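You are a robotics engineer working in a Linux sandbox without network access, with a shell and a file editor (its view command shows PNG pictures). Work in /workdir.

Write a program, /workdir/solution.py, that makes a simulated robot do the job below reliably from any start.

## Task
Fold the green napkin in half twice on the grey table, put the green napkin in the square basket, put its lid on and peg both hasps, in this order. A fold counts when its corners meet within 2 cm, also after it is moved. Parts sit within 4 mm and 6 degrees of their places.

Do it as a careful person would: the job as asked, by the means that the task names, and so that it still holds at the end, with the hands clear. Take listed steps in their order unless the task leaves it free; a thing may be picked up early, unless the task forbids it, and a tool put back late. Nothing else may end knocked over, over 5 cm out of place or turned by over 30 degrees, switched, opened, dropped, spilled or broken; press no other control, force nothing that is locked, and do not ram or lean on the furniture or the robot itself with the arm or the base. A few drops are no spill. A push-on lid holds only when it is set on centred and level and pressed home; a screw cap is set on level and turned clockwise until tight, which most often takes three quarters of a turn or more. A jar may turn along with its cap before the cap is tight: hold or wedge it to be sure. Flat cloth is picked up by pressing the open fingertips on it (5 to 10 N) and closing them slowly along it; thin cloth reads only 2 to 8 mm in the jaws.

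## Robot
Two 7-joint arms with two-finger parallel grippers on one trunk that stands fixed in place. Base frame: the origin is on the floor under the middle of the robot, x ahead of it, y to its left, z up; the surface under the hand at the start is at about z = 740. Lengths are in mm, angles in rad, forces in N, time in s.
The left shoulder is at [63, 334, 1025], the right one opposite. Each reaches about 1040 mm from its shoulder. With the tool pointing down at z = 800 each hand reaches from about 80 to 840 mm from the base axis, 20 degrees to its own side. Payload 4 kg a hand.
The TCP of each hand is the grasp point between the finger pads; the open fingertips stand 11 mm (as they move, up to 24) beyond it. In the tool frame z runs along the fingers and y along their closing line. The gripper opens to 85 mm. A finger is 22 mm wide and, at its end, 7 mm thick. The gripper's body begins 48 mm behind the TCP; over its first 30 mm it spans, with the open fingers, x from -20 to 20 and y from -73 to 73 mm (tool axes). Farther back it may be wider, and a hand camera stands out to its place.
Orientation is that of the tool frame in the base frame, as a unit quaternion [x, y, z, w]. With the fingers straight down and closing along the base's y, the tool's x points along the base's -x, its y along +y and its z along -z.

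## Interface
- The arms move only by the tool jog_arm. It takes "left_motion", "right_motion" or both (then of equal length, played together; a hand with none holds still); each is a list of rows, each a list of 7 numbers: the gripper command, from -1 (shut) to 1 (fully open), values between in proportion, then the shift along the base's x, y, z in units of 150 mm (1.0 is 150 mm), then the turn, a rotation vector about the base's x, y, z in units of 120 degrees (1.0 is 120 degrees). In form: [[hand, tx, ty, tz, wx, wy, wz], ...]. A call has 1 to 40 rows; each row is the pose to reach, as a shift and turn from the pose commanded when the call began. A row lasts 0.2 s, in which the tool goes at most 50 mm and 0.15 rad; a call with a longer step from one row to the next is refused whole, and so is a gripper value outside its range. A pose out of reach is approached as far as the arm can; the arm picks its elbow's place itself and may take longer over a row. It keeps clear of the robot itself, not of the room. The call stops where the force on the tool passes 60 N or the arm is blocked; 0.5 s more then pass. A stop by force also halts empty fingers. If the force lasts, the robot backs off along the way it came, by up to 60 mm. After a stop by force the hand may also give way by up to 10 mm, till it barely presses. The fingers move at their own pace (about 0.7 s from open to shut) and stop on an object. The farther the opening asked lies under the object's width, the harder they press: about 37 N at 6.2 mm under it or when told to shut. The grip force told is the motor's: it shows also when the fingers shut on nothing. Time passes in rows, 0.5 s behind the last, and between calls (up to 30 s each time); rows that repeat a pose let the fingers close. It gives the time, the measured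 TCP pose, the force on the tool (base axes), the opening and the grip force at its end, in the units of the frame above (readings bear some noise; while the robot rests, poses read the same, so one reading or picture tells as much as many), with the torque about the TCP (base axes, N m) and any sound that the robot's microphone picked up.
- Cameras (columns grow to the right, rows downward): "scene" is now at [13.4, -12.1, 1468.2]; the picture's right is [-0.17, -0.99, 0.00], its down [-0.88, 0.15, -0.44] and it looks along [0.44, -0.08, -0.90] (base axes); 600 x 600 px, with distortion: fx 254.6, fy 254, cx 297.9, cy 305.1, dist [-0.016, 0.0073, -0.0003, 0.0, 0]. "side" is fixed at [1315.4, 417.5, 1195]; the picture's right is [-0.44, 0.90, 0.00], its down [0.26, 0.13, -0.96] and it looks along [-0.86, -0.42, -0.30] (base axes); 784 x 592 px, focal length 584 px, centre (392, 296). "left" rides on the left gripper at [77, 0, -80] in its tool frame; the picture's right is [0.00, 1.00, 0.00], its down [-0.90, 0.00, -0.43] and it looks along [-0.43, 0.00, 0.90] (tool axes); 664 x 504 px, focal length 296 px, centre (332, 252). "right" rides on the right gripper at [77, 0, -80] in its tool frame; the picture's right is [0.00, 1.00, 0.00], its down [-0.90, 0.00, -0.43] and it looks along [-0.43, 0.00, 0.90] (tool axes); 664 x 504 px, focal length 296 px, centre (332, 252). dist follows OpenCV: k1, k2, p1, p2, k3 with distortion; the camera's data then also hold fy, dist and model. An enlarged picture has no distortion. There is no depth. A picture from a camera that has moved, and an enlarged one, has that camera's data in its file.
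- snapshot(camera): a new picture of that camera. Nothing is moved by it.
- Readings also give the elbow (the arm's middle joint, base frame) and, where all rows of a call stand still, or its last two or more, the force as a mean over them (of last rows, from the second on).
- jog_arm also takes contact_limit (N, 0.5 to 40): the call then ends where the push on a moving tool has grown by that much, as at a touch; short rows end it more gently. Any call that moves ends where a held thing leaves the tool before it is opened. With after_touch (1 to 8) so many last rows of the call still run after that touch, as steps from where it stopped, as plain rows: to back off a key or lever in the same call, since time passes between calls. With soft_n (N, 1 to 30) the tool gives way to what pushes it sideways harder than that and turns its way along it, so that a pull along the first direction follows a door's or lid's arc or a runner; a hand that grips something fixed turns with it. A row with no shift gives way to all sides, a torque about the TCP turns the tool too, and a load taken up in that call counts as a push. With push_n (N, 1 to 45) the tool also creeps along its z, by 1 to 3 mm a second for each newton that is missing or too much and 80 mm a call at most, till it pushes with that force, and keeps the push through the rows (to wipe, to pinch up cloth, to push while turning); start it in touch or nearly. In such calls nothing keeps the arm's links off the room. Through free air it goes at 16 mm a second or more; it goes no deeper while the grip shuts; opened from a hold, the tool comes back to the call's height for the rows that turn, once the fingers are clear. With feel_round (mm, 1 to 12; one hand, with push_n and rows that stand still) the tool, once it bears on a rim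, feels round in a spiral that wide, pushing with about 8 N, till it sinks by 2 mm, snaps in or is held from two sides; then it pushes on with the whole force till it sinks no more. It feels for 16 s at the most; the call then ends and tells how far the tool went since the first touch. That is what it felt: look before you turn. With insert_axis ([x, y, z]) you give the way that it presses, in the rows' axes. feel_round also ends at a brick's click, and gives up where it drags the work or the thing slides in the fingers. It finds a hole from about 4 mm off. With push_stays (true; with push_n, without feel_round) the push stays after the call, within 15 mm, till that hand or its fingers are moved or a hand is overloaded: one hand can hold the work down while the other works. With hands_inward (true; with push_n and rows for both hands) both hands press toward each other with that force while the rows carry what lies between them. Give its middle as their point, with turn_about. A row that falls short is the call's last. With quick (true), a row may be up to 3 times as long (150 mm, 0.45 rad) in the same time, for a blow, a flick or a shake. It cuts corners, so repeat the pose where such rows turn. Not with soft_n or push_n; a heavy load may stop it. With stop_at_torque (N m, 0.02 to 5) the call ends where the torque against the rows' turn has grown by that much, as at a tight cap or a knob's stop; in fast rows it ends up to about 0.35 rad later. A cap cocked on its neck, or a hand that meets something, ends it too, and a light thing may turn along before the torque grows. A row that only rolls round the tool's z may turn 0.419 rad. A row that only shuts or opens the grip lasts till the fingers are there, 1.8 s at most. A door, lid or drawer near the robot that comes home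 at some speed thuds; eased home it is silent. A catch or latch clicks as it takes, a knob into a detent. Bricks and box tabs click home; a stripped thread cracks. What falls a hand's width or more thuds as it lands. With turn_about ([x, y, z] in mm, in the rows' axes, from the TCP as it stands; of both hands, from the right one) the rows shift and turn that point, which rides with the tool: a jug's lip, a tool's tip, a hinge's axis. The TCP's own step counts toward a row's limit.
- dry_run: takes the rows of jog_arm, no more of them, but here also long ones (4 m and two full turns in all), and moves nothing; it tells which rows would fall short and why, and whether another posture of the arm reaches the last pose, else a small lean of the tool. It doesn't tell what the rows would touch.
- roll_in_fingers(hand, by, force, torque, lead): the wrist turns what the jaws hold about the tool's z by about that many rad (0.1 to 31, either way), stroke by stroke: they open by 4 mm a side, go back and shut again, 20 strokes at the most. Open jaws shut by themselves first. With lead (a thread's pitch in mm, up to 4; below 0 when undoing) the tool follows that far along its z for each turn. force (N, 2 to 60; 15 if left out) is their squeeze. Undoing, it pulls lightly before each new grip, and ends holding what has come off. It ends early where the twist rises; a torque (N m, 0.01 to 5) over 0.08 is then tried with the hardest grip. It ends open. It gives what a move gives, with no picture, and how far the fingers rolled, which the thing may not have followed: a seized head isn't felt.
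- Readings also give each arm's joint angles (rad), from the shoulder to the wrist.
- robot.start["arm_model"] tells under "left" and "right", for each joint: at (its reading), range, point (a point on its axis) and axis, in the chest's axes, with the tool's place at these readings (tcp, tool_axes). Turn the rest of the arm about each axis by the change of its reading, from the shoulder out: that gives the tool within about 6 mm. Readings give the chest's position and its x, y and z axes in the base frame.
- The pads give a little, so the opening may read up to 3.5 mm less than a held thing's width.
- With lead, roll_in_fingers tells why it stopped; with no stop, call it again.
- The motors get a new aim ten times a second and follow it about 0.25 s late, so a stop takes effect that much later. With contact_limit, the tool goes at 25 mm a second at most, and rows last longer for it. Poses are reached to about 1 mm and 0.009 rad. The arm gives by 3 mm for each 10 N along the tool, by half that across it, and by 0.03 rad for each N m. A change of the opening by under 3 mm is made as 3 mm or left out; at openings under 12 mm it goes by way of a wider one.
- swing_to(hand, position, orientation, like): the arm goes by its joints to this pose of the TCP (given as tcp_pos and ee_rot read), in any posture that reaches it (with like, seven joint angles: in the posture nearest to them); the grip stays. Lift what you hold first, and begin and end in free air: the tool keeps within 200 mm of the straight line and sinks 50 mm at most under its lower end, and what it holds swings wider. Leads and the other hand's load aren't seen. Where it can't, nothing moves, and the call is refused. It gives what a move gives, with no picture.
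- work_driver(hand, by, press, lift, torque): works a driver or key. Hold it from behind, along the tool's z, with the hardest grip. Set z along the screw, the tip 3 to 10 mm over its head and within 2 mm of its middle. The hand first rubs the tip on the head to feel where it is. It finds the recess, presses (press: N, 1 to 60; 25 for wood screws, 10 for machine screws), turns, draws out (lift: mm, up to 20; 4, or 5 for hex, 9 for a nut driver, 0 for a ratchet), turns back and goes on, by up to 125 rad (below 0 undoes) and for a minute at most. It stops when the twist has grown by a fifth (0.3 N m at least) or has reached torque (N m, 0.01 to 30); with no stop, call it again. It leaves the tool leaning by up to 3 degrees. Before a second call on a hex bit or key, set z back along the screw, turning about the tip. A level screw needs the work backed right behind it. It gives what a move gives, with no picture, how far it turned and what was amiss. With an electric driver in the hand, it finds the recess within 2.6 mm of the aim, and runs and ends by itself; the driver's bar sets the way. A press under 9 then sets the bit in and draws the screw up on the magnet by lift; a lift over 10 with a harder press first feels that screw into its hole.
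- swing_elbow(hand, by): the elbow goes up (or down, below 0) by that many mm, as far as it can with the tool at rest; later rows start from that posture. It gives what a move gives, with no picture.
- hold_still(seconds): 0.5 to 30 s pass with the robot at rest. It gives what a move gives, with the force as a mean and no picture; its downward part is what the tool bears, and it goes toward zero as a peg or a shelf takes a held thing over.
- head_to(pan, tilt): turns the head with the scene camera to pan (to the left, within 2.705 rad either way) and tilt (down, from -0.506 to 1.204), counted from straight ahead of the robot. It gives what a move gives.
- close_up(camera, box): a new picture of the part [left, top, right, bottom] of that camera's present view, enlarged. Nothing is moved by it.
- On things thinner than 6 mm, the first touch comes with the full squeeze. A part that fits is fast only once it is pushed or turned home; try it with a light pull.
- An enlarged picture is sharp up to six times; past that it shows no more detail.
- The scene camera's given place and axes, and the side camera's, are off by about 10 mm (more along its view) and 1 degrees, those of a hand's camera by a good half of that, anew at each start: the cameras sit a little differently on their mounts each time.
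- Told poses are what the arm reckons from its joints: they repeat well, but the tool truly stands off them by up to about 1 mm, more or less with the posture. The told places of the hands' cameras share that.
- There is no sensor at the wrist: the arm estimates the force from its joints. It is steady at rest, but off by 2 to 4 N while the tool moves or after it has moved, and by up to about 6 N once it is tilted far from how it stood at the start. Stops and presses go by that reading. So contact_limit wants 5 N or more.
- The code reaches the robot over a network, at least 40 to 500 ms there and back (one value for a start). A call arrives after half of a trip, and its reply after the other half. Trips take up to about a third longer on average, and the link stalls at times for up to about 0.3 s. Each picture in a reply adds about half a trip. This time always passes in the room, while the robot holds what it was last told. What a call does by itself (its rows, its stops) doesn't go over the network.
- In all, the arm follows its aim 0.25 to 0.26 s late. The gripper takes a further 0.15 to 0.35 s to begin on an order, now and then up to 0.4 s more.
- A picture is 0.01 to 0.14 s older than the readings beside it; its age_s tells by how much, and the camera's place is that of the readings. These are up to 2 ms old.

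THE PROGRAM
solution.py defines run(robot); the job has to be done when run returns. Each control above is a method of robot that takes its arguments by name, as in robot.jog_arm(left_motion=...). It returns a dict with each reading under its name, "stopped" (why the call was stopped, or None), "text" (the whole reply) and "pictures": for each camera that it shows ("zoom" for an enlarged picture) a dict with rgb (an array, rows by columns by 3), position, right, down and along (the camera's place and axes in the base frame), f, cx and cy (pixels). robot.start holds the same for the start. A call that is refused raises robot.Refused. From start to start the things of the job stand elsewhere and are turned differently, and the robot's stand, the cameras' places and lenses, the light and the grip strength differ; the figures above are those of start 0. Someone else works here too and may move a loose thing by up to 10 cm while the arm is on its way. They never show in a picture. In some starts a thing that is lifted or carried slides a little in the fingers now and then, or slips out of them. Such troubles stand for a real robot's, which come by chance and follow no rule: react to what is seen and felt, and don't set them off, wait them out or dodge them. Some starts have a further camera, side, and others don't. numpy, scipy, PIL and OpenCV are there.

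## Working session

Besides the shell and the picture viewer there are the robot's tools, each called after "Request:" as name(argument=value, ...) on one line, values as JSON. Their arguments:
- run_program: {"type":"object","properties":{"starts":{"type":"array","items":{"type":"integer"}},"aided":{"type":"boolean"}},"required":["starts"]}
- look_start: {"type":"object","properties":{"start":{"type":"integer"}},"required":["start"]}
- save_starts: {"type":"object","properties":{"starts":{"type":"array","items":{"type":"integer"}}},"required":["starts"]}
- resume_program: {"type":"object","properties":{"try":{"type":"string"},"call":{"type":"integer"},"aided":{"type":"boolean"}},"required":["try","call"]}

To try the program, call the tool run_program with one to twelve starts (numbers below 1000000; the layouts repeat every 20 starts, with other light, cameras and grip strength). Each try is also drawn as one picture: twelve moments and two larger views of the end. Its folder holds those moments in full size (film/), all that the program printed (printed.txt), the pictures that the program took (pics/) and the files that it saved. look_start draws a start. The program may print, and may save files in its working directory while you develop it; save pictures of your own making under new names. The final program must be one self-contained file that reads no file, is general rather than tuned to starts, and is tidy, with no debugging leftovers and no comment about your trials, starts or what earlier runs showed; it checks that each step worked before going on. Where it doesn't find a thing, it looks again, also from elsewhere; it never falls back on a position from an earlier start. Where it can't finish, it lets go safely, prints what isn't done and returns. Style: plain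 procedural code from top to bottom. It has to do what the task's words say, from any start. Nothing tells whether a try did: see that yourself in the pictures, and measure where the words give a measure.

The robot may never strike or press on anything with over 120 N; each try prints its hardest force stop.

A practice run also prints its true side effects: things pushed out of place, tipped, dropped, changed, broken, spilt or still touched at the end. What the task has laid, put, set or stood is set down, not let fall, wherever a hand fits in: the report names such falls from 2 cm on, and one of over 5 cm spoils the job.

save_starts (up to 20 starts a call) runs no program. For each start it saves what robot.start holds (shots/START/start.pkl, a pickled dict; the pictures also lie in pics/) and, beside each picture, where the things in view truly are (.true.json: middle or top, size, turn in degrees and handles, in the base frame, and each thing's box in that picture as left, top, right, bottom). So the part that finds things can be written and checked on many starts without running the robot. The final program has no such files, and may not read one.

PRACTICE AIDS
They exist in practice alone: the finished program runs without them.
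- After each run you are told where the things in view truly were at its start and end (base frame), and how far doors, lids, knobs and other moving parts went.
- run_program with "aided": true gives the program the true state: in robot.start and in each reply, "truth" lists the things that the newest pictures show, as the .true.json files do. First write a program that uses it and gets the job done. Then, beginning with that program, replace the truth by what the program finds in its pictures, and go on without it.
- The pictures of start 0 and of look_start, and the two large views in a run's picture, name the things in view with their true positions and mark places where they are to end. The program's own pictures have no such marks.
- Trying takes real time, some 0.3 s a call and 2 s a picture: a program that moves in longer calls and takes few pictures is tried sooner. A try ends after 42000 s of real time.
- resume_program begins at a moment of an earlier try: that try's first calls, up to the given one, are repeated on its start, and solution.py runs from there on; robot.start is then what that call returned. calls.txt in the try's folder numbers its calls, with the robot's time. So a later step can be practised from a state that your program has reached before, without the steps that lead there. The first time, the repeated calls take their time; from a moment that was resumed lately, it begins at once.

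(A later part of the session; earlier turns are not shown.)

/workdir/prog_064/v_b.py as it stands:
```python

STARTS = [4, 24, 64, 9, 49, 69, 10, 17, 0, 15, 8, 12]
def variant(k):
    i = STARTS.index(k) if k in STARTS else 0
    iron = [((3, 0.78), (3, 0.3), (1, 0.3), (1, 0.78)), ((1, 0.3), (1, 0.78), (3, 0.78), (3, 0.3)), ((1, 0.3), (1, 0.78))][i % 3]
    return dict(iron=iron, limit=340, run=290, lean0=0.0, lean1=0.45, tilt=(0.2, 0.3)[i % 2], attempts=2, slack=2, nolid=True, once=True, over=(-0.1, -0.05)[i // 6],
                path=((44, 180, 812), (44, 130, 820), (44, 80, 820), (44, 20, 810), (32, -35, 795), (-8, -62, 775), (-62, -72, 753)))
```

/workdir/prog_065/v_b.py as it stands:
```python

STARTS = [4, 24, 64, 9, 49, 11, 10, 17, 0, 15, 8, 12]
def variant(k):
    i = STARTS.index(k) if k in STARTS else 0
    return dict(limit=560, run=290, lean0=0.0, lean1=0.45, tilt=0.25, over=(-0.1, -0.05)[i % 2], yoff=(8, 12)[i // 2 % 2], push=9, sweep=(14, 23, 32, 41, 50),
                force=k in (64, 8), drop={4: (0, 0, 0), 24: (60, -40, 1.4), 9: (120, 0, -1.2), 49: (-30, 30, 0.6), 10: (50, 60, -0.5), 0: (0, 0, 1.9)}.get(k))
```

```bash
cd /workdir; wc -l prog/*.py; cat tools/build.sh; cat prog/v_b.py; cat prog/a_base.py
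```

```text
  317 prog/a_base.py
  122 prog/b_see.py
  137 prog/c_things.py
  274 prog/d_cloth.py
   40 prog/dbg.py
  221 prog/e_fold.py
  150 prog/f_shut.py
   43 prog/v_a.py
    6 prog/v_b.py
   15 prog/x_1.py
    2 prog/x_10.py
    6 prog/x_11.py
   22 prog/x_2.py
   26 prog/x_3.py
   18 prog/x_4.py
   15 prog/x_5.py
   17 prog/x_6.py
   14 prog/x_7.py
   17 prog/x_8.py
    5 prog/x_9.py
  193 prog/x_lib.py
 1660 total
#!/bin/bash
# build.sh variant-file : development build
cd /workdir/prog; cat a_base.py b_see.py c_things.py d_cloth.py e_fold.py f_shut.py dbg.py $1 > ../solution.py; python -m py_compile ../solution.py

STARTS = [4, 24, 1, 9, 49, 64, 10, 17, 0, 15, 8, 20]
def variant(k):
    i = STARTS.index(k) if k in STARTS else 0
    return dict(limit=300, run=290, lean0=0.0, lean1=0.45, tilt=0.25, over=-0.08, off=(2, 0), bias=5, push=9, nolid=1, depth=(26, 31, 36)[i % 3],
                lay=((18, (14, 23, 32, 41, 50), (40, 55, 70)), (18, (14, 26, 38, 50, 62, 74), (43, 50, 60)), (5, (14, 26, 38, 50, 62, 74), (43, 50))))
"""Folds the green napkin twice, puts it in the square basket, puts the lid on and pegs both hasps.

Lengths are in mm in the base frame. The hand cameras do all the finding.
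"""
import re

import cv2
import numpy as np
from scipy.ndimage import map_coordinates
from scipy.optimize import least_squares
from scipy.spatial.transform import Rotation

HANDS = ("left", "right")
SIDE = {"left": 1, "right": -1}
SHOULDER = {"left": np.array([60.0, 335.0, 1025.0]), "right": np.array([60.0, -335.0, 1025.0])}
UP = np.array([0.0, 0.0, 1.0])
TIP = 24.3            # from the TCP to the shut fingertips
WRIST = 309.5         # from the TCP back to the wrist's middle
TABLE_Z = 740.0
LID_Z = 752.0         # top of the lid on the table
RIM_Z = 800.0         # top of the basket
SHUT_Z = 804.0        # top of the lid on the basket
BASKET = 236.0        # side of the basket and of its lid
HASP = 135.0          # from their middle to a hasp's hole
NAPKIN = 352.0
CHECK = 47.5          # period of the napkin's pattern
CHECK_SHIFT = 14.75   # from the middle of a green check to the napkin's middle, either way
CORNERS = np.array([[1, 1], [1, -1], [-1, -1], [-1, 1]])  # far left, far right, near right, near left

now = {}
grip = {"left": 85.0, "right": 85.0}
camera = {hand: dict(error=np.zeros(6), white=None) for hand in HANDS}
scene = {}
dice = np.random.default_rng(1)


class Failed(Exception):
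    """A step that can't be finished."""


# ---------------------------------------------------------------- geometry

def at(xy, z):
    return np.array([xy[0], xy[1], z], float)


def unit(angle):
    return np.array([np.cos(angle), np.sin(angle)])


def axes_of(yaw):
    """Rows: the way along yaw and the way to its left."""
    return np.array([unit(yaw), unit(yaw + np.pi / 2)])


def heading(v):
    return np.arctan2(v[1], v[0])


def length(v):
    return np.linalg.norm(v, axis=-1)


def nearest(value, to, period):
    return to + (value - to + period / 2) % period - period / 2


def rectangle(centre, yaw, long, wide):
    return centre + CORNERS * (long / 2, wide / 2) @ axes_of(yaw)


def outlines(thing):
    """The square of the basket or the lid, and the strip that takes in its hasps."""
    return [rectangle(*thing, BASKET, BASKET), rectangle(*thing, 2 * HASP + 34, 44)]


def inside(polygon, point):
    """How far the point lies inside the polygon; below 0 outside."""
    return cv2.pointPolygonTest(polygon.astype(np.float32), tuple(map(float, point)), True)


def area(polygon):
    return cv2.contourArea(polygon.astype(np.float32))


# ---------------------------------------------------------------- moving

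def note(reply):
    now.update({key: value for key, value in reply.items() if key != "pictures"})
    return reply


def where(hand):
    return np.array(now[hand + "_tcp_pos"], float)


def facing(hand):
    return Rotation.from_quat(now[hand + "_ee_rot"])


def gap(hand):
    return now[hand + "_gripper_width"]


def tip_of(hand):
    return where(hand) + TIP * facing(hand).apply(UP)


def yaw_of(hand):
    return heading(facing(hand).apply([1, 0, 0]))


def leaning(lean):
    return Rotation.from_rotvec([-lean[1], lean[0], 0])


def tool(yaw, lean=(0, 0)):
    """Fingers down, the camera toward yaw, the wrist leaning by lean (rad along x and y)."""
    return leaning(lean) * Rotation.from_euler("xz", [np.pi, yaw])


def bearing(hand, xy):
    return heading(xy[:2] - SHOULDER[hand][:2])


def reaches(hand, pos, rot):
    return 272 < length(pos - WRIST * rot.apply(UP) - SHOULDER[hand]) < 718


def pose(hand, tip, rot):
    """The pose with the shut fingertips at tip, leaning from rot only as far as the arm's reach needs."""
    wrist = tip - (TIP + WRIST) * rot.apply(UP) - SHOULDER[hand]
    way = unit(heading(wrist)) * (1 if length(wrist) < 500 else -1)
    for extra in np.arange(0, 1.2, 0.03):
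        leant = leaning(extra * way) * rot
        if reaches(hand, tip - TIP * leant.apply(UP), leant):
            break
    return tip - TIP * leant.apply(UP), leant


def play(robot, tracks, cloth=False, **options):
    """Sends rows of (position, orientation, opening) for one hand or both, in as many calls as they need.

    Cloth that sags in the jaws reads like a thing that has left them, so with cloth that stop is passed over.
    """
    while True:
        for_first = [max(length(t[0][0] - where(h)) / 49, (t[0][1] * facing(h).inv()).magnitude() / 0.145) for h, t in tracks.items()]
        shares = np.linspace(0, 1, int(max(for_first)) + 2)[1:-1]
        for hand, track in tracks.items():
            pos, rot, width = track[0]
            turn = (rot * facing(hand).inv()).as_rotvec()
            track[:0] = [(where(hand) + s * (pos - where(hand)), Rotation.from_rotvec(s * turn) * facing(hand), width) for s in shares]
        turned = np.max([[(rot * facing(h).inv()).magnitude() for _, rot, _ in t[:40]] for h, t in tracks.items()], axis=0)
        count = np.argmax(np.r_[turned > 2.8, True])
        motions = {hand + "_motion": [[float(np.clip(width / 42.5 - 1, -1, 1)), *((pos - where(hand)) / 150).tolist(),
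                                       *((rot * facing(hand).inv()).as_rotvec() / np.radians(120)).tolist()]
                                      for pos, rot, width in track[:count]] for hand, track in tracks.items()}
        stopped = note(robot.jog_arm(**motions, **options))["stopped"]
        grip.update({hand: track[count - 1][2] for hand, track in tracks.items()})
        if stopped: log('stopped', stopped[:120])  #D
        if stopped and not (cloth and "left the tool" in stopped):
            return stopped
        if stopped:
            count = int(re.search(r"row (\d+)", stopped)[1])
        tracks = {hand: track[count:] for hand, track in tracks.items()}
        if not any(tracks.values()):
            return None


def move(robot, speed=230.0, **goals):
    """Goes through each hand's list of (position, orientation, opening); None or nothing keeps a value.

    The hands turn the way round that their wrists allow. Gives the reason of a stop, else None.
    """
    options = {key: goals.pop(key) for key in list(goals) if key not in HANDS}
    state = {hand: (where(hand), facing(hand), grip[hand]) for hand in goals}
    tracks = {hand: [] for hand in goals}
    for leg in zip(*goals.values()):
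        ends, turns, rows = {}, {}, 1
        for hand, goal in zip(goals, leg):
            ends[hand] = tuple(old if new is None else new for old, new in zip(state[hand], (*goal, None, None)))
            easy = tool(bearing(hand, (state[hand][0] + ends[hand][0]) / 2))
            turns[hand] = easy, (state[hand][1] * easy.inv()).as_rotvec(), (ends[hand][1] * easy.inv()).as_rotvec()
            rows = max(rows, length(ends[hand][0] - state[hand][0]) / (0.2 * speed), length(turns[hand][2] - turns[hand][1]) / 0.135)
        for hand, (easy, a, b) in turns.items():
            for s in np.linspace(0, 1, int(np.ceil(rows)) + 1)[1:]:
                tracks[hand].append((state[hand][0] + s * (ends[hand][0] - state[hand][0]), Rotation.from_rotvec(a + s * (b - a)) * easy, ends[hand][2]))
        state = ends
    stopped = play(robot, tracks, **options)
    short(state, stopped, options)  #D
    return stopped


def stand_ready(robot, hand):
    """Swings the arm up over the table with its elbow high, unless it stands so. In that posture the arms have most room."""
    joints = now[hand + "_joint angles"]
    if joints[1] > 0.05 and abs(joints[2]) < 0.7 and abs(joints[4]) < 0.7:
        return
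    log('SWING', hand, J(joints, 1))  #D
    pos, rot = np.array([530.0, SIDE[hand] * 310, 1060]), tool(0)
    if where(hand)[2] < 920:
        move(robot, **{hand: [pose(hand, at(tip_of(hand), 920), facing(hand))]})
    try:
        note(robot.swing_to(hand=hand, position=pos.tolist(), orientation=rot.as_quat().tolist(), like=[0, 0.4, 0, 1.4, 0, 1.3, 0]))
    except robot.Refused:
        log('REFUSED')  #D
        move(robot, **{hand: [(pos, rot)]})


def step_aside(robot, hand):
    move(robot, **{hand: [(at(where(hand), max(where(hand)[2], 930)),), (at((480, scene["lane"] + SIDE[hand] * 380), 1030), tool(0))]})


# ---------------------------------------------------------------- seeing

def corrected(pic, error):
    """The picture with its camera shifted (mm) and turned (rad) in its own axes."""
    axes = np.array([pic["right"], pic["down"], pic["along"]]).T
    right, down, along = (axes @ Rotation.from_rotvec(error[3:]).as_matrix()).T
    return dict(pic, position=pic["position"] + axes @ error[:3], right=right, down=down, along=along)


def white_in(pic):
    """The colour that the grey table has in this picture."""
    rgb = pic["rgb"][:290].reshape(-1, 3) + 3.0
    ratios = rgb / rgb[:, 1:2]
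    return np.median(ratios[(rgb[:, 1] > 70) & (np.abs(ratios - (0.93, 1, 1.05)) < 0.2).all(1)], axis=0)


def photo(robot, hand):
    pic = note(robot.snapshot(camera=hand))["pictures"][hand]
    keep(pic, hand)  #D
    if camera[hand]["white"] is None:
        camera[hand]["white"] = white_in(pic)
    return dict(corrected(pic, camera[hand]["error"]), white=camera[hand]["white"])


def look_down(robot, hand, xy, z, yaw=0.0):
    """A picture from straight above xy, which the open fingers leave free."""
    move(robot, **{hand: [pose(hand, at(xy - 55 * unit(yaw), z - TIP), tool(yaw, -0.2 * unit(yaw))) + (85,)]})
    return photo(robot, hand)


def project(pic, points):
    d = points - pic["position"]
    depth = np.maximum(d @ pic["along"], 1)
    return np.stack([pic["cx"] + pic["f"] * (d @ pic["right"]) / depth, pic["cy"] + pic["f"] * (d @ pic["down"]) / depth], -1)


def on_plane(pic, uv, z):
    rays = np.outer(uv[:, 0] - pic["cx"], pic["right"]) + np.outer(uv[:, 1] - pic["cy"], pic["down"]) + pic["f"] * np.asarray(pic["along"])
    return (pic["position"] + rays * ((z - pic["position"][2]) / rays[:, 2])[:, None])[:, :2]


def top_view(pic, centre, half, z, step=1.0, yaw=0.0):
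    """The picture laid on the level z round centre: rows along yaw, columns to its left."""
    steps = np.arange(-half, half + step / 2, step)
    xy = centre + np.stack(np.meshgrid(steps, steps, indexing="ij"), -1) @ axes_of(yaw)
    uv = project(pic, np.dstack([xy, np.full(xy.shape[:2], z)])).astype(np.float32) - 0.5
    return cv2.remap(pic["rgb"], uv[..., 0], uv[..., 1], cv2.INTER_LINEAR)


def tints(pic, *view):
    """Red and blue against green in a top view; both are 1 for the table and for whatever is too dark to tell."""
    rgb = (cv2.GaussianBlur(top_view(pic, *view).astype(np.float32), (0, 0), 1) + 3) / pic["white"]
    lit = rgb.max(2) > 28
    return np.where(lit, rgb[..., 0] / rgb[..., 1], 1), np.where(lit, rgb[..., 2] / rgb[..., 1], 1)


def disc(radius):
    return cv2.getStructuringElement(cv2.MORPH_ELLIPSE, (2 * radius + 1, 2 * radius + 1))


def opened(mask, radius):
    return cv2.morphologyEx(mask.astype(np.uint8), cv2.MORPH_OPEN, disc(radius))


def paint(shape, polygons):
    mask = np.zeros(shape, np.uint8)
    for polygon in polygons:
        cv2.fillConvexPoly(mask, cv2.convexHull(np.round(polygon[:, ::-1]).astype(np.int32)), 1)
    return mask


def patches(mask, centre, step=1.0):
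    """The outlines in the mask of a top view, the largest first."""
    contours = cv2.findContours(mask.astype(np.uint8), cv2.RETR_EXTERNAL, cv2.CHAIN_APPROX_NONE)[0]
    return sorted((centre + (c[:, 0, ::-1] - (len(mask) - 1) / 2) * step for c in contours), key=area, reverse=True)


def mount_error(pics, centre, z):
    """The shift and turn of a hand camera with which its pictures of a flat patterned thing agree best."""
    sift = cv2.SIFT_create(1500, contrastThreshold=0.01)
    found = []
    for pic in pics:
        keys, looks = sift.detectAndCompute(cv2.cvtColor(top_view(pic, centre, 200, z, 0.8), cv2.COLOR_RGB2GRAY), None)
        xy = (np.array([key.pt[::-1] for key in keys]) - 0.25) * 0.8 - 200 + centre
        uv = project(pic, np.c_[xy, np.full(len(xy), z)])
        seen = (uv > 8).all(1) & (uv < (656, 295)).all(1)
        found.append((uv[seen], xy[seen], looks[seen]))
    pairs = []
    for i, j in zip(*np.tril_indices(len(pics), -1)):
        best = cv2.BFMatcher().knnMatch(found[i][2], found[j][2], k=2)
        a, b = np.array([(p.queryIdx, p.trainIdx) for p, q in best if p.distance < 0.75 * q.distance], int).reshape(-1, 2).T
        near = length(found[i][1][a] - found[j][1][b]) < 45
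        pairs.append((i, j, found[i][0][a[near]], found[j][0][b[near]]))

    def misses(error):
        cams = [corrected(pic, error) for pic in pics]
        return np.concatenate([(on_plane(cams[i], a, z) - on_plane(cams[j], b, z)).ravel() for i, j, a, b in pairs])

    error = np.zeros(6)
    for scale in (6, 2, 0.5):
        error = least_squares(misses, error, loss="cauchy", f_scale=scale, x_scale=[1, 1, 1, 0.003, 0.003, 0.003]).x
    agree = length(misses(error).reshape(-1, 2)) < 1.5
    log('CAL', error.round(3).tolist(), agree.sum(), len(agree))  #D
    return error if agree.sum() > 60 and agree.mean() > 0.5 else None
```

```bash
cd /workdir; cat prog/b_see.py prog/c_things.py
```

```text
# ---------------------------------------------------------------- finding the basket, the lid and the pegs

def is_tan(red, blue):
    return (red > 0.98) & (red < 1.8) & (blue > 0.48) & (blue < 0.85) & (red - blue > 0.2)


def is_brown(red, blue):
    return (red > 1.3) & (red < 1.85) & (red + blue > 2.1)


def plaited_in(pic, guess, top):
    """Fits a plaited square at the level top. Gives its (middle, way to a hasp), its side and the share of its edge seen."""
    red, blue = tints(pic, guess, 320, top)
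    tan = cv2.GaussianBlur(is_tan(red, blue).astype(np.float32), (0, 0), 2.5)
    best = -np.inf
    for yaw in np.radians(np.arange(0, 90, 3)):
        inner, edge, outer = (paint((131, 131), [rectangle(65, yaw, side / 3, side / 3)]).astype(np.float32) for side in (190, BASKET, 275))
        scores = cv2.matchTemplate(tan[2::3, 2::3], 2 * edge - inner - outer, cv2.TM_CCORR)
        if scores.max() > best:
            best, fit = scores.max(), [*(3 * np.array(np.unravel_index(scores.argmax(), scores.shape)) + 197), yaw, BASKET]

    def misses(fit):
        along = np.r_[-110:-25:4, 26:111:4]
        points = np.concatenate([fit[:2] + np.c_[np.full(len(along), fit[3] / 2), along] @ axes_of(fit[2] + k * np.pi / 2) for k in range(4)])
        return map_coordinates(tan, points.T, order=1) - 0.5

    fit = least_squares(misses, fit, loss="cauchy", f_scale=0.15, x_scale=[1, 1, 0.01, 1]).x
    brown = is_brown(red, blue)
    hasps = [(paint(brown.shape, [rectangle(fit[:2], yaw, 2 * HASP + 34, 34)]) & brown).sum() for yaw in (fit[2], fit[2] + np.pi / 2)]
    yaw = nearest(fit[2] + np.argmax(hasps) * np.pi / 2, 0, np.pi)
    return (guess + fit[:2] - 320, yaw), fit[3], np.mean(np.abs(misses(fit)) < 0.25)


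def is_red(red, blue):
    return (red > 1.8) & (blue > 0.72)


def middle_of(patch):
    moments = cv2.moments(patch.astype(np.float32))
    return np.array([moments["m10"], moments["m01"]]) / moments["m00"]


def knob_in(pic, guess, z):
    """The middle of the round brown patch that has plaiting all round it, or None."""
    red, blue = tints(pic, guess, 160, z, 0.5)
    for patch in patches(opened(is_brown(red, blue), 8), guess, 0.5):
        if 250 < area(patch) < 1300:
            ring = 2 * (middle_of(patch) + 34 * unit(np.arange(0, 2 * np.pi, 0.2)).T - guess + 160)
            if map_coordinates(is_tan(red, blue).astype(float), ring.T, order=0).mean() > 0.85:
                return middle_of(patch)
    return None


def pegs_in(pic, centre, half, z):
    """For each red peg, the middle of its head at the level z and the way from there to the end of its shank."""
    red, blue = tints(pic, centre, half, z, 0.5)
    pegs = []
    for patch in patches(opened(is_red(red, blue), 4), centre, 0.5):
        if 250 < area(patch) < 1300:
            points = middle_of(patch) + np.mgrid[-20:20:0.7, -20:20:0.7].reshape(2, -1).T
            depths = np.array([inside(patch, point) for point in points])
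            head = points[depths > depths.max() - 1].mean(0)
            reach = length(patch - head)
            pegs.append((head, patch[reach > reach.max() - 2].mean(0) - head))
    return pegs


# ---------------------------------------------------------------- finding the napkin

def cloth_in(pic, centre, half, z):
    """The green checks and the yellow stripes between them in a top view, with the gaps that glare leaves closed."""
    red, blue = tints(pic, centre, half, z)
    green = opened((red < 0.68) & (blue < 0.93), 1)
    yellow = blue < np.where(red > 1.1, 0.5, 0.68)
    return cv2.morphologyEx(opened(green | yellow & cv2.dilate(green, disc(26)), 2), cv2.MORPH_CLOSE, disc(7))


def edge_line(rim, a, b):
    """A point and the direction of the outline's straight edge that runs from near a to near b."""
    along, across = axes_of(heading(b - a))
    near = rim[((rim - a) @ along > 25) & ((rim - b) @ along < -25) & (np.abs((rim - a) @ across) < 25)]
    if len(near) < 20:
        return a, along
    vx, vy, x, y = cv2.fitLine(near.astype(np.float32), cv2.DIST_HUBER, 1, 0.01, 0.01).ravel()
    return np.array([x, y]), np.array([vx, vy])


def crossing(a, b):
    return a[0] + a[1] * np.linalg.lstsq(np.c_[a[1], -b[1]], b[0] - a[0], rcond=None)[0][0]


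def corners_of(rim, ahead=0.0):
    """The corners of a four-sided outline, in the order of CORNERS for one who looks along ahead."""
    centre, size, angle = cv2.minAreaRect(rim.astype(np.float32))
    yaw = nearest(np.radians(angle), ahead, np.pi / 2)
    box = rectangle(np.array(centre), yaw, *(size if abs(np.cos(yaw - np.radians(angle))) > 0.5 else size[::-1]))
    edges = [edge_line(rim, box[i - 1], box[i]) for i in range(4)]
    return np.array([crossing(edges[i], edges[(i + 1) % 4]) for i in range(4)])


def lie_of(corners):
    """The way from the near edge to the far one."""
    ahead, left = CORNERS.T @ corners
    return heading(ahead + (left[1], -left[0]))


def on_pattern(pic, guess, yaw, spot, pattern, z):
    """Finds a spot of the napkin, counted from its middle along yaw and across, by the checks beside it.

    The checks repeat, so the guess must be right within half of their period. Gives the place and their contrast.
    """
    count = 48
    wave = np.exp(2j * np.pi * (np.arange(count) - (count - 1) / 2) / count)
    inset = 34 * spot / (NAPKIN / 2)
    for _ in range(2):
        red = tints(pic, guess - inset @ axes_of(yaw), CHECK * (count - 1) / count / 2, z, CHECK / count, yaw)[0]
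        stripes = -np.array([red.mean(1) @ wave, red.mean(0) @ wave]) / count
        green = np.angle(stripes) * CHECK / (2 * np.pi) - inset
        guess = guess + nearest(green + pattern + spot, 0, CHECK) @ axes_of(yaw)
    return guess, np.abs(stripes).min()


# ---------------------------------------------------------------- looking round, and making room

def find_plaited(robot, hand, top):
    """The middle of the outermost plaited thing on this hand's side of the table."""
    for x, y in ((540, 260), (440, 420), (660, 380), (560, 80)):
        centre = np.array([x, SIDE[hand] * y])
        tan = opened(is_tan(*tints(look_down(robot, hand, centre, 1090), centre, 420, top, 2)), 2)
        found = [middle_of(cv2.convexHull(patch.astype(np.float32))) for patch in patches(tan, centre, 2) if 0.4 < area(patch) / BASKET ** 2 < 2]
        if found:
            return max(found, key=lambda middle: SIDE[hand] * middle[1])
    raise Failed("the lid or the basket is not in sight")


def calibrate(robot):
    """Finds the lid and the basket, and from several views of them how the hand cameras sit on their mounts."""
    for _ in range(3):
        scene.update(lid=(find_plaited(robot, "left", LID_Z), 0), basket=(find_plaited(robot, "right", RIM_Z), 0))
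        targets = {"left": (scene["lid"][0], LID_Z), "right": (scene["basket"][0], TABLE_Z + 5)}
        pics = {hand: [] for hand in HANDS}
        for x, y, z, yaw in ((-70, 0, 1030, 0), (0, 70, 960, -1.2), (30, 0, 900, 0), (0, -70, 960, 1.3)):
            move(robot, **{h: [pose(h, at(targets[h][0] + (x, SIDE[h] * y), z), tool(SIDE[h] * yaw))] for h in HANDS})
            for hand in HANDS:
                pics[hand].append(corrected(photo(robot, hand), np.zeros(6)))
        errors = {hand: mount_error(pics[hand], *targets[hand]) for hand in HANDS}
        if all(error is not None for error in errors.values()):
            for hand in HANDS:
                camera[hand]["error"] = errors[hand]
            return
    raise Failed("the hand cameras' views do not agree")


def locate(robot, hand, name, top, looks=5):
    """Finds the basket or the lid anew from above. Gives the picture if it lies level with its top at that height."""
    guess, yaw = scene[name]
    for look in range(looks):
        pic = look_down(robot, hand, guess, 1075, nearest(yaw, 0, np.pi / 2))
        thing, side, seen = plaited_in(pic, guess, top)
        log('LOCATE', name, top, J(thing[0], 1), '%.1f side %.1f seen %.2f' % (np.degrees(thing[1]), side, seen), truth(name))  #D
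        if seen > 0.3:
            guess, yaw = scene[name] = thing
        else:
            guess = scene[name][0] + 130 * unit(2.1 * look)
        if seen > 0.75 and abs(side - BASKET - 2) < 5 and length(guess - pic["position"][:2]) < 50:
            return pic
    return None


def locate_basket(robot):
    pic = locate(robot, "right", "basket", RIM_Z)
    if pic is None:
        raise Failed("the basket is not in sight")
    return pic


def holes():
    centre, yaw = scene["lid"]
    return [centre + side * HASP * unit(yaw) for side in (-1, 1)]


def loose_pegs(robot, count):
    """Looks round the basket till it has seen so many pegs that are not in a hasp."""
    found = []
    for shift in ((-200, 0), (-200, 200), (-200, -180), (0, 250), (0, 0), (200, 100), (200, -150), (0, -250), (0, 500)):
        centre = scene["basket"][0] + shift
        pic = look_down(robot, "right", centre, 1040)
        pegged = on_plane(pic, project(pic, np.array([at(hole, SHUT_Z + 12) for hole in holes()])), TABLE_Z + 34)
        for head, _ in pegs_in(pic, centre, 280, TABLE_Z + 34):
            if all(length(head - other) > 32 for other in found) and length(pegged - head).min() > 12:
                found.append(head)
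        if len(found) >= count:
            log('PEGS', J(found), truth('peg'))  #D
            return found
    raise Failed("a peg is not in sight")


def carry_lid(robot, hand, xy, yaw, top):
    """Takes the lid by its knob and sets it down at xy and yaw with its top at that height. Tells if it came to rest there."""
    centre, turn = scene["lid"][0], nearest(yaw - scene["lid"][1], 0, np.pi)
    facing_first = (bearing(hand, centre) + bearing(hand, xy) - turn) / 2
    knob = knob_in(look_down(robot, hand, centre, 940, facing_first), centre, LID_Z + 22)
    log('KNOB', None if knob is None else J(knob - centre, 1))  #D
    if knob is None or length(knob - centre) > 25:
        scene["lid"] = (centre if knob is None else knob, scene["lid"][1])
        return False
    knob = centre if length(knob - centre) < 4 else knob
    move(robot, **{hand: [(at(knob, 870), tool(facing_first), 50)]})
    move(robot, contact_limit=6, **{hand: [(at(knob, LID_Z + 14),)]})
    move(robot, **{hand: [(where(hand) + 8 * UP,), (None, None, 0)]})
    taken = where(hand)[2]
    rep('knob', [hand])  #D
    down = False
    if 20 < gap(hand) < 30:
        level = TIP + 5 + top
        high = max(taken, level) + 25
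        move(robot, **{hand: [(at(knob, high),), (at(xy, high), tool(facing_first + turn))]})
        down = gap(hand) > 20 and set_down(robot, hand, xy, level)
        if top > LID_Z and gap(hand) > 20 and not down:
            move(robot, **{hand: [(at(where(hand), high),), (at(knob, high), tool(facing_first)), (at(knob, taken + 12),)]})
            set_down(robot, hand, knob, taken)
        scene["lid"] = (where(hand)[:2], scene["lid"][1] + yaw_of(hand) - facing_first)
    move(robot, **{hand: [(None, None, 55), (at(where(hand), 900),)]})
    return down


def set_down(robot, hand, xy, level):
    """Lowers what the hand holds till it bears, and feels it home if that is above the level. Tells if it got there."""
    move(robot, contact_limit=6, **{hand: [(at(xy, level - 8),)]})
    rep('touch %.1f' % (where(hand)[2] - level), [hand])  #D
    for _ in range(2):
        if where(hand)[2] < level + 2.2 or where(hand)[2] > level + 28 or level < RIM_Z:
            break
        play(robot, {hand: [(where(hand), facing(hand), 0)] * 3}, push_n=9, feel_round=4, insert_axis=[0, 0, -1])
        play(robot, {hand: [(where(hand) + 3 * UP, facing(hand), 0)]})
        move(robot, contact_limit=6, **{hand: [(at(where(hand), level - 8),)]})
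        rep('felt %.1f' % (where(hand)[2] - level), [hand])  #D
    return where(hand)[2] < level + 2.2


def shift_lid(robot, hand, xy, yaw, will_do):
    """Moves the lid on the table toward xy and yaw, till its place will do."""
    for _ in range(5):
        if locate(robot, hand, "lid", LID_Z, 3) and will_do(scene["lid"]):
            return
        carry_lid(robot, hand, xy, yaw, LID_Z)
    raise Failed("the lid could not be moved")


def clear_lane(robot):
    """Sets a lane for the napkin beside the basket and the pegs, and moves the lid out of it."""
    locate_basket(robot)
    pegs = np.array(loose_pegs(robot, 2))
    scene["near"] = min(scene.get("near", np.inf), pegs[:, 0].min() - 25)
    scene["lane"] = lane = max(np.vstack(outlines(scene["basket"]))[:, 1].max(), pegs[:, 1].max() + 30) + 215
    shift_lid(robot, "left", np.array([max(scene["lid"][0][0], 420), lane + 215 + BASKET / 2]), 0,
              lambda lid: np.vstack(outlines(lid))[:, 1].min() > lane + 205)
```

```bash
cd /workdir; cat prog/d_cloth.py
```

```text
# ---------------------------------------------------------------- handling cloth

def two_hands(left, right):
    """A hold: the middle of two fingertip places, their span and their line from right to left. The cameras face outward."""
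    return dict(hands=HANDS, middle=(left + right) / 2, span=length(left - right), line=nearest(heading(left - right), np.pi / 2, 2 * np.pi), turned=["right"])


def one_hand(hand, spot, yaw):
    return dict(hands=(hand,), middle=spot, span=0, line=yaw, turned=[])


def poses_of(hold, z, lean=(0, 0), width=None, **changes):
    """Each hand's pose in a hold, with its fingertips at the height z."""
    hold = {**hold, **changes}
    poses = {}
    for hand in hold["hands"]:
        out = SIDE[hand] * unit(hold["line"]) * (hold["span"] > 0)
        rot = tool(hold["line"] + np.pi * (hand in hold["turned"]), lean + 0.03 * out)
        poses[hand] = pose(hand, at(hold["middle"] + hold["span"] / 2 * out, z), rot) + (width,)
    return poses


def carry(robot, steps, **options):
    return move(robot, cloth=True, **{hand: [poses[hand] for poses in steps] for hand in steps[0]}, **options)


def bring(robot, hold, z, middle, line, top, lean=(0, 0)):
    """Lifts the held cloth from z to top while it turns and goes to its new place."""
    carry(robot, [poses_of(hold, z + (top - z) * rise, s * np.array(lean), middle=hold["middle"] + s * (middle - hold["middle"]),
                           line=hold["line"] + s * (line - hold["line"])) for s, rise in ((0.25, 0.4), (0.5, 0.75), (0.75, 1), (1, 1))])
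    hold.update(middle=middle, line=line)


def stroke(robot, hold, rows, **options):
    """Both hands alike: rows of a shift from where they stand and an opening."""
    return play(robot, {h: [(where(h) + shift, facing(h), width) for shift, width in rows] for h in hold["hands"]}, cloth=True, **options)


def shortening(width):
    """How much the fingertips draw back at this opening."""
    return 57.15 - np.sqrt(57.15 ** 2 - (width / 2 - 5) ** 2)


def holds_cloth(hold):
    return min(map(gap, hold["hands"])) > 1.3


def let_go(robot, hold):
    """Lowers whatever is held to the table, opens and rises."""
    move(robot, cloth=True, **{h: [pose(h, at(tip_of(h), TABLE_Z + 22), tool(yaw_of(h))), (None, None, 50), (None,), pose(h, at(tip_of(h), 860), tool(yaw_of(h)))]
                               for h in hold["hands"]})


def pinch(robot, hold, width, level=TABLE_Z):
    """Presses the open fingertips on the cloth, gathers a ridge between them and takes hold of it."""
    steps = [poses_of(hold, z, width=width) for z in (level + 90, level + 4 - shortening(width))]
    if carry(robot, steps) or any(length(where(hand) - goal[0]) > 25 for hand, goal in steps[1].items()):
        stroke(robot, hold, [(40 * UP, width), (80 * UP, width)])
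        return False
    stroke(robot, hold, [(0 * UP, w) for w in np.r_[[width] * 4, np.linspace(width, 14, int((width - 14) / 6) + 1)]], push_n=9)
    stroke(robot, hold, [(8 * UP, 17)])
    stroke(robot, hold, [(0 * UP, 0)])
    if max(map(gap, hold["hands"])) > 9:
        note(robot.hold_still(seconds=1))
    rep('PINCH')  #D
    if not holds_cloth(hold):
        let_go(robot, hold)
        return False
    return True


def set_free(robot, hand):
    """Opens a little and draws the fingers back along themselves, so that the cloth stays as it lies."""
    back = -45 * facing(hand).apply(UP)
    move(robot, speed=120, **{hand: [(None, None, 22), (None,), (where(hand) + back,), pose(hand, tip_of(hand) + back + 50 * UP, tool(yaw_of(hand)))]})


# ---------------------------------------------------------------- spreading the napkin

def survey(robot, aside=0.0):
    """The napkin's outline as both hands see it from above the lane, and their pictures."""
    for shift in [(0, aside)] * 3 + [(150, 0), (0, -200), (0, 200), (-120, 0)]:
        centre = np.array([480, scene["lane"]]) + shift
        for hand in HANDS:
            stand_ready(robot, hand)
        move(robot, **{h: [pose(h, at(centre + (0, SIDE[h] * 130), 1026), tool(SIDE[h] * np.pi / 2)) + (50,)] for h in HANDS})
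        views = {hand: photo(robot, hand) for hand in HANDS}
        cloth, other = np.zeros((2, 661, 661), bool)
        for hand, half in (("left", np.s_[:, 330:]), ("right", np.s_[:, :330])):
            red, blue = tints(views[hand], centre, 330, LID_Z)
            other[half] = (opened(is_tan(red, blue), 14) | opened(is_red(red, blue), 6))[half]
            cloth[half] = cloth_in(views[hand], centre, 330, TABLE_Z + 1)[half]
        if any(np.abs(patch[:, 1] - scene["lane"]).min() < 185 and patch[:, 0].max() > scene["near"] for patch in patches(other, centre)):
            log('INTRUDER')  #D
            clear_lane(robot)
            continue
        rims = patches(cloth, centre)
        if rims and area(rims[0]) > 0.1 * NAPKIN ** 2:
            return rims[0], views
    raise Failed("the napkin is not in sight")


def sides_of(rim, liking):
    """Pairs of the outline's tips with the way out across them, the likeliest edge of the napkin first."""
    tips = cv2.approxPolyDP(cv2.convexHull(rim.astype(np.float32)), 8, True)[:, 0]
    sides = []
    for i, j in zip(*np.triu_indices(len(tips), 1)):
        a, b = sorted((tips[i], tips[j]), key=lambda tip: -tip[1])
        way = unit(heading(a - b) + np.pi / 2)
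        way *= np.sign(way @ (a - rim.mean(0)))
        bulge = ((rim - a) @ way).max()
        dent = -min(0, *(inside(rim, point) for point in np.linspace(a, b, 12)))
        crooked = [np.mean([abs(inside(rim, tip - s * way)) for s in (25, 50, 75, 100, 125)]) for tip in (a, b)]
        score = min(length(a - b), NAPKIN - 14) - 1.2 * bulge - 0.6 * dent - 1.5 * np.minimum(crooked, 25).sum() + dice.normal(0, 6)
        score = a @ unit(0.95) + b @ unit(-0.95) if liking is None else score + liking(way)
        if 150 < length(a - b) < NAPKIN + 31:
            sides.append((score, a, b, way, max(crooked) + bulge < 14))
    return [side[1:] for side in sorted(sides, key=lambda side: -side[0])]


def pinch_spots(rim, line, footprint):
    """For each hand the places that it reaches with both fingers on the cloth and clear of the basket and the lid."""
    origin, axes = rim.mean(0), axes_of(line)
    cloth = cv2.fillPoly(np.zeros((601, 601), np.uint8), [np.round((rim - origin) @ axes.T + 300)[:, ::-1].astype(np.int32)], 1)
    blocked = paint(cloth.shape, [(polygon - origin) @ axes.T + 300 for polygon in outlines(scene["lid"]) + outlines(scene["basket"])])
    fits = cv2.erode(cloth, np.ones(footprint, np.uint8)) > cv2.dilate(blocked, np.ones((75, 135), np.uint8))
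    spots = origin + (np.argwhere(fits) - 300) @ axes
    return {h: spots[(spots[:, 0] > scene["near"] + 32) & (np.abs(length(spots - SHOULDER[h][:2]) - 488) < 224)] for h in HANDS}


def edge_hold(rim, liking):
    """A hold on the two ends of an edge, and whether that edge will face ahead (1) or back (-1)."""
    for a, b, way, clean in sides_of(rim, liking):
        spots = pinch_spots(rim, heading(a - b), (27, 75) if clean else (17, 65))
        if not all(map(len, spots.values())):
            continue
        for tips in sorted([(a, b), (b, a)], key=lambda tips: (tips[1] - tips[0]) @ (0.6 * np.sign(way[1]), 1)):
            found = np.array([spots[hand][length(spots[hand] - tip).argmin()] for hand, tip in zip(HANDS, tips)])
            hold = two_hands(*found)
            inward = {h for h, spot in zip(HANDS, found) if np.pi / 2 + SIDE[h] * (hold["line"] - np.pi / 2 - bearing(h, spot)) > 2.7}
            hold["turned"] = inward ^ {"right"}
            if length(found - tips).max() < 105 and hold["span"] > (190 if inward else 130) and np.sin(hold["line"]) > -0.35:
                return hold, np.sign(way @ unit(hold["line"] - np.pi / 2))
    return None


def tip_hold(rim, way, footprint=(17, 65)):
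    """A hold for one hand on the cloth's farthest part along way, and whether that faces ahead or back."""
    spots = pinch_spots(rim, np.pi / 2, footprint)
    for hand in HANDS[::1 if rim.mean(0)[1] + 100 * way[1] > 0 else -1]:
        if len(spots[hand]):
            hold = one_hand(hand, spots[hand][np.argmax(spots[hand] @ way)], np.pi / 2)
            return dict(hold, turned=["right"]), np.sign(way[0])
    return None


def away_from_fold(rim):
    """The way in from the outline's longest side, which in a doubled napkin is likely its fold."""
    tips = cv2.approxPolyDP(cv2.convexHull(rim.astype(np.float32)), 15, True)[:, 0]
    i = length(tips - np.roll(tips, 1, 0)).argmax()
    way = unit(heading(tips[i] - tips[i - 1]) + np.pi / 2)
    return way * np.sign(way @ (rim.mean(0) - tips[i]))


def draw_out(robot, hold, ahead, z):
    """Hangs the held napkin up, pulls its edge taut and draws it out flat along the lane.

    Drawn ahead by two hands, it first hangs down before the table, whose edge strips curled corners open.
    """
    lane, near = scene["lane"], scene["near"]
    start, end = (325, 725) if ahead > 0 else (max(near + 495, 780), max(near + 95, 355))
    path = [(start + ahead * 45, 1055), (start + ahead * 125, 1010)]
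    if ahead > 0 and hold["span"]:
        start, end = np.clip(near - 70, 150, 235), max(near + 280, 635)
        path = [(start, 970), (start + 65, 915), (start + 165, 835), (start + 265, 780)]
    hold["span"] *= 0.98
    carry(robot, [poses_of(hold, z)])
    bring(robot, hold, z, np.array([start, lane]), np.pi / 2, 1090)
    if hold["span"]:
        carry(robot, [poses_of(hold, 1090, span=345)], contact_limit=5)
        hold["span"] = length(tip_of("left") - tip_of("right")) - 5
    k = dice.integers(3); log('LAY', k)  #D
    back, sweep, on = V['lay'][k]  #D
    path += [(end, 770), (end, 760), (end - ahead * back, 744)]
    carry(robot, [poses_of(hold, z, middle=np.array([x, lane])) for x, z in path], speed=200)
    rep('laid')  #D
    rows = [(0, 0)] * 4 + [(w / 2, w) for w in sweep] + [(x, sweep[-1]) for x in on]
    stroke(robot, hold, [(np.array([ahead * x, 0, -shortening(max(w, 10))]), w) for x, w in rows], push_n=V['push'])
    rep('swept')  #D
    stroke(robot, hold, [(25 * UP, sweep[-1]), (60 * UP, sweep[-1])])


def spread(robot, hold, ahead):
    log('HOLD', hold['hands'], J(hold['middle']), 'span %.0f line %.2f' % (hold['span'], hold['line']), hold['turned'], ahead)  #D
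    for idle in set(HANDS) - set(hold["hands"]):
        step_aside(robot, idle)
    if not pinch(robot, hold, 50):
        return False
    draw_out(robot, hold, ahead, 800)
    return True


def press(robot, hold, width, slant, thickness):
    """Brings the fingertips down on the cloth at a slant and presses, which sets a fold or takes a curl out."""
    path = ((45, 1), (15, 1), (2, 0))
    if not carry(robot, [poses_of(hold, TABLE_Z + thickness + z - shortening(max(width, 4)), width=width, middle=hold["middle"] - s * slant) for z, s in path]):
        stroke(robot, hold, [(0 * UP, width)] * 4, push_n=9)
    rep('PRESS', hold['hands'])  #D
    stroke(robot, hold, [(20 * UP, width), (45 * UP, width)])


def four_sided(rim):
    """The corners of the outline if it is about the square of the whole napkin, else None."""
    corners = corners_of(rim)
    sides = length(corners - np.roll(corners, 1, 0)) - NAPKIN
    stray = max(abs(inside(rim, point)) for i in range(4) for point in np.linspace(corners[i - 1], corners[i], 21)[3:-3])
    log('SHAPE area %.2f' % (area(rim) / NAPKIN ** 2), J(sides), 'stray %.0f' % stray, truth('napkin'))  #D
    return corners if np.abs(sides).max() < 24 and stray < 10 else None


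def read_pattern(views, corners):
    """By the checks: where the napkin's corners and the middles of its edges belong, and how its pattern lies."""
    spots = np.r_[CORNERS, (CORNERS + np.roll(CORNERS, -1, 0)) / 2]
    guesses = np.r_[corners, (corners + np.roll(corners, -1, 0)) / 2]
    readings = []
    for pattern in CORNERS * CHECK_SHIFT:
        places = np.array([on_pattern(views["left" if spot[1] > 0 else "right"], guess, lie_of(corners), spot * NAPKIN / 2, pattern, TABLE_Z + 2)[0]
                           for guess, spot in zip(guesses, spots)])
        readings.append((np.abs(places - guesses).sum(), places[:4], places[4:], pattern))
    return min(readings, key=lambda reading: reading[0])[1:]


def toward(way, bonus):
    return lambda out: bonus * (out @ way > 0.8)


def flatten(robot, liking):
    """Spreads the napkin till it lies flat with its corners out. Gives its corners, its edges' middles and its pattern."""
    shares, turned, curled = [], False, False
    for _ in range(30):
        if now['t'] > V['limit']: raise Failed('time')  #D
        rim, views = survey(robot)
        outline = four_sided(rim)
        if outline is not None:
            corners, middles, pattern = read_pattern(views, outline)
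            missing = np.array([-inside(rim, point) for point in np.r_[corners, middles]])
            sides = length(corners - np.roll(corners, 1, 0))
            skew = length(corners[0] - corners[2]) - length(corners[1] - corners[3])
            log('FLAT missing', J(missing), 'sides', J(sides), 'skew %.0f' % skew, J(corners), J(pattern))  #D
            if np.abs(missing[4:]).max() < 8 and missing[:4].max() > 9:
                far, side = CORNERS[missing[:4].argmax()]
                liking, curled = toward((0, side) if far > 0 else (1, 0), 200), True
            elif np.abs(missing).max() < 9:
                if curled:
                    inward = (corners.mean(0) - corners) * 0.05
                    press(robot, two_hands(corners[3] + inward[3], corners[2] + inward[2]), 0, np.zeros(2), 2)
                    curled = False
                    continue
                if skew < -3 and not turned:
                    liking, turned = toward((0, 1 if scene["lane"] < 0 else -1), 200), True
                elif sides.min() > NAPKIN - 15 and np.abs(corners[:, 1] - scene["lane"]).max() < 212:
                    return corners, middles, pattern
        shares.append(area(rim) / NAPKIN ** 2)
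        plan = None
        if len(shares) >= 3 and max(shares[-3:]) < 0.58 and min(shares[-2:]) > 0.37:
            plan, shares = tip_hold(rim, away_from_fold(rim), (71, 111)), []
        plan = plan or edge_hold(rim, liking) or tip_hold(rim, unit(dice.uniform(-np.pi, np.pi)))
        if plan and spread(robot, *plan):
            liking = toward((plan[1], 0), -70)
        elif plan and (liking or len(shares) > 1):
            liking = toward(plan[1] * unit(plan[0]["line"] - np.pi / 2), -100)
    raise Failed("the napkin would not lie flat")
```

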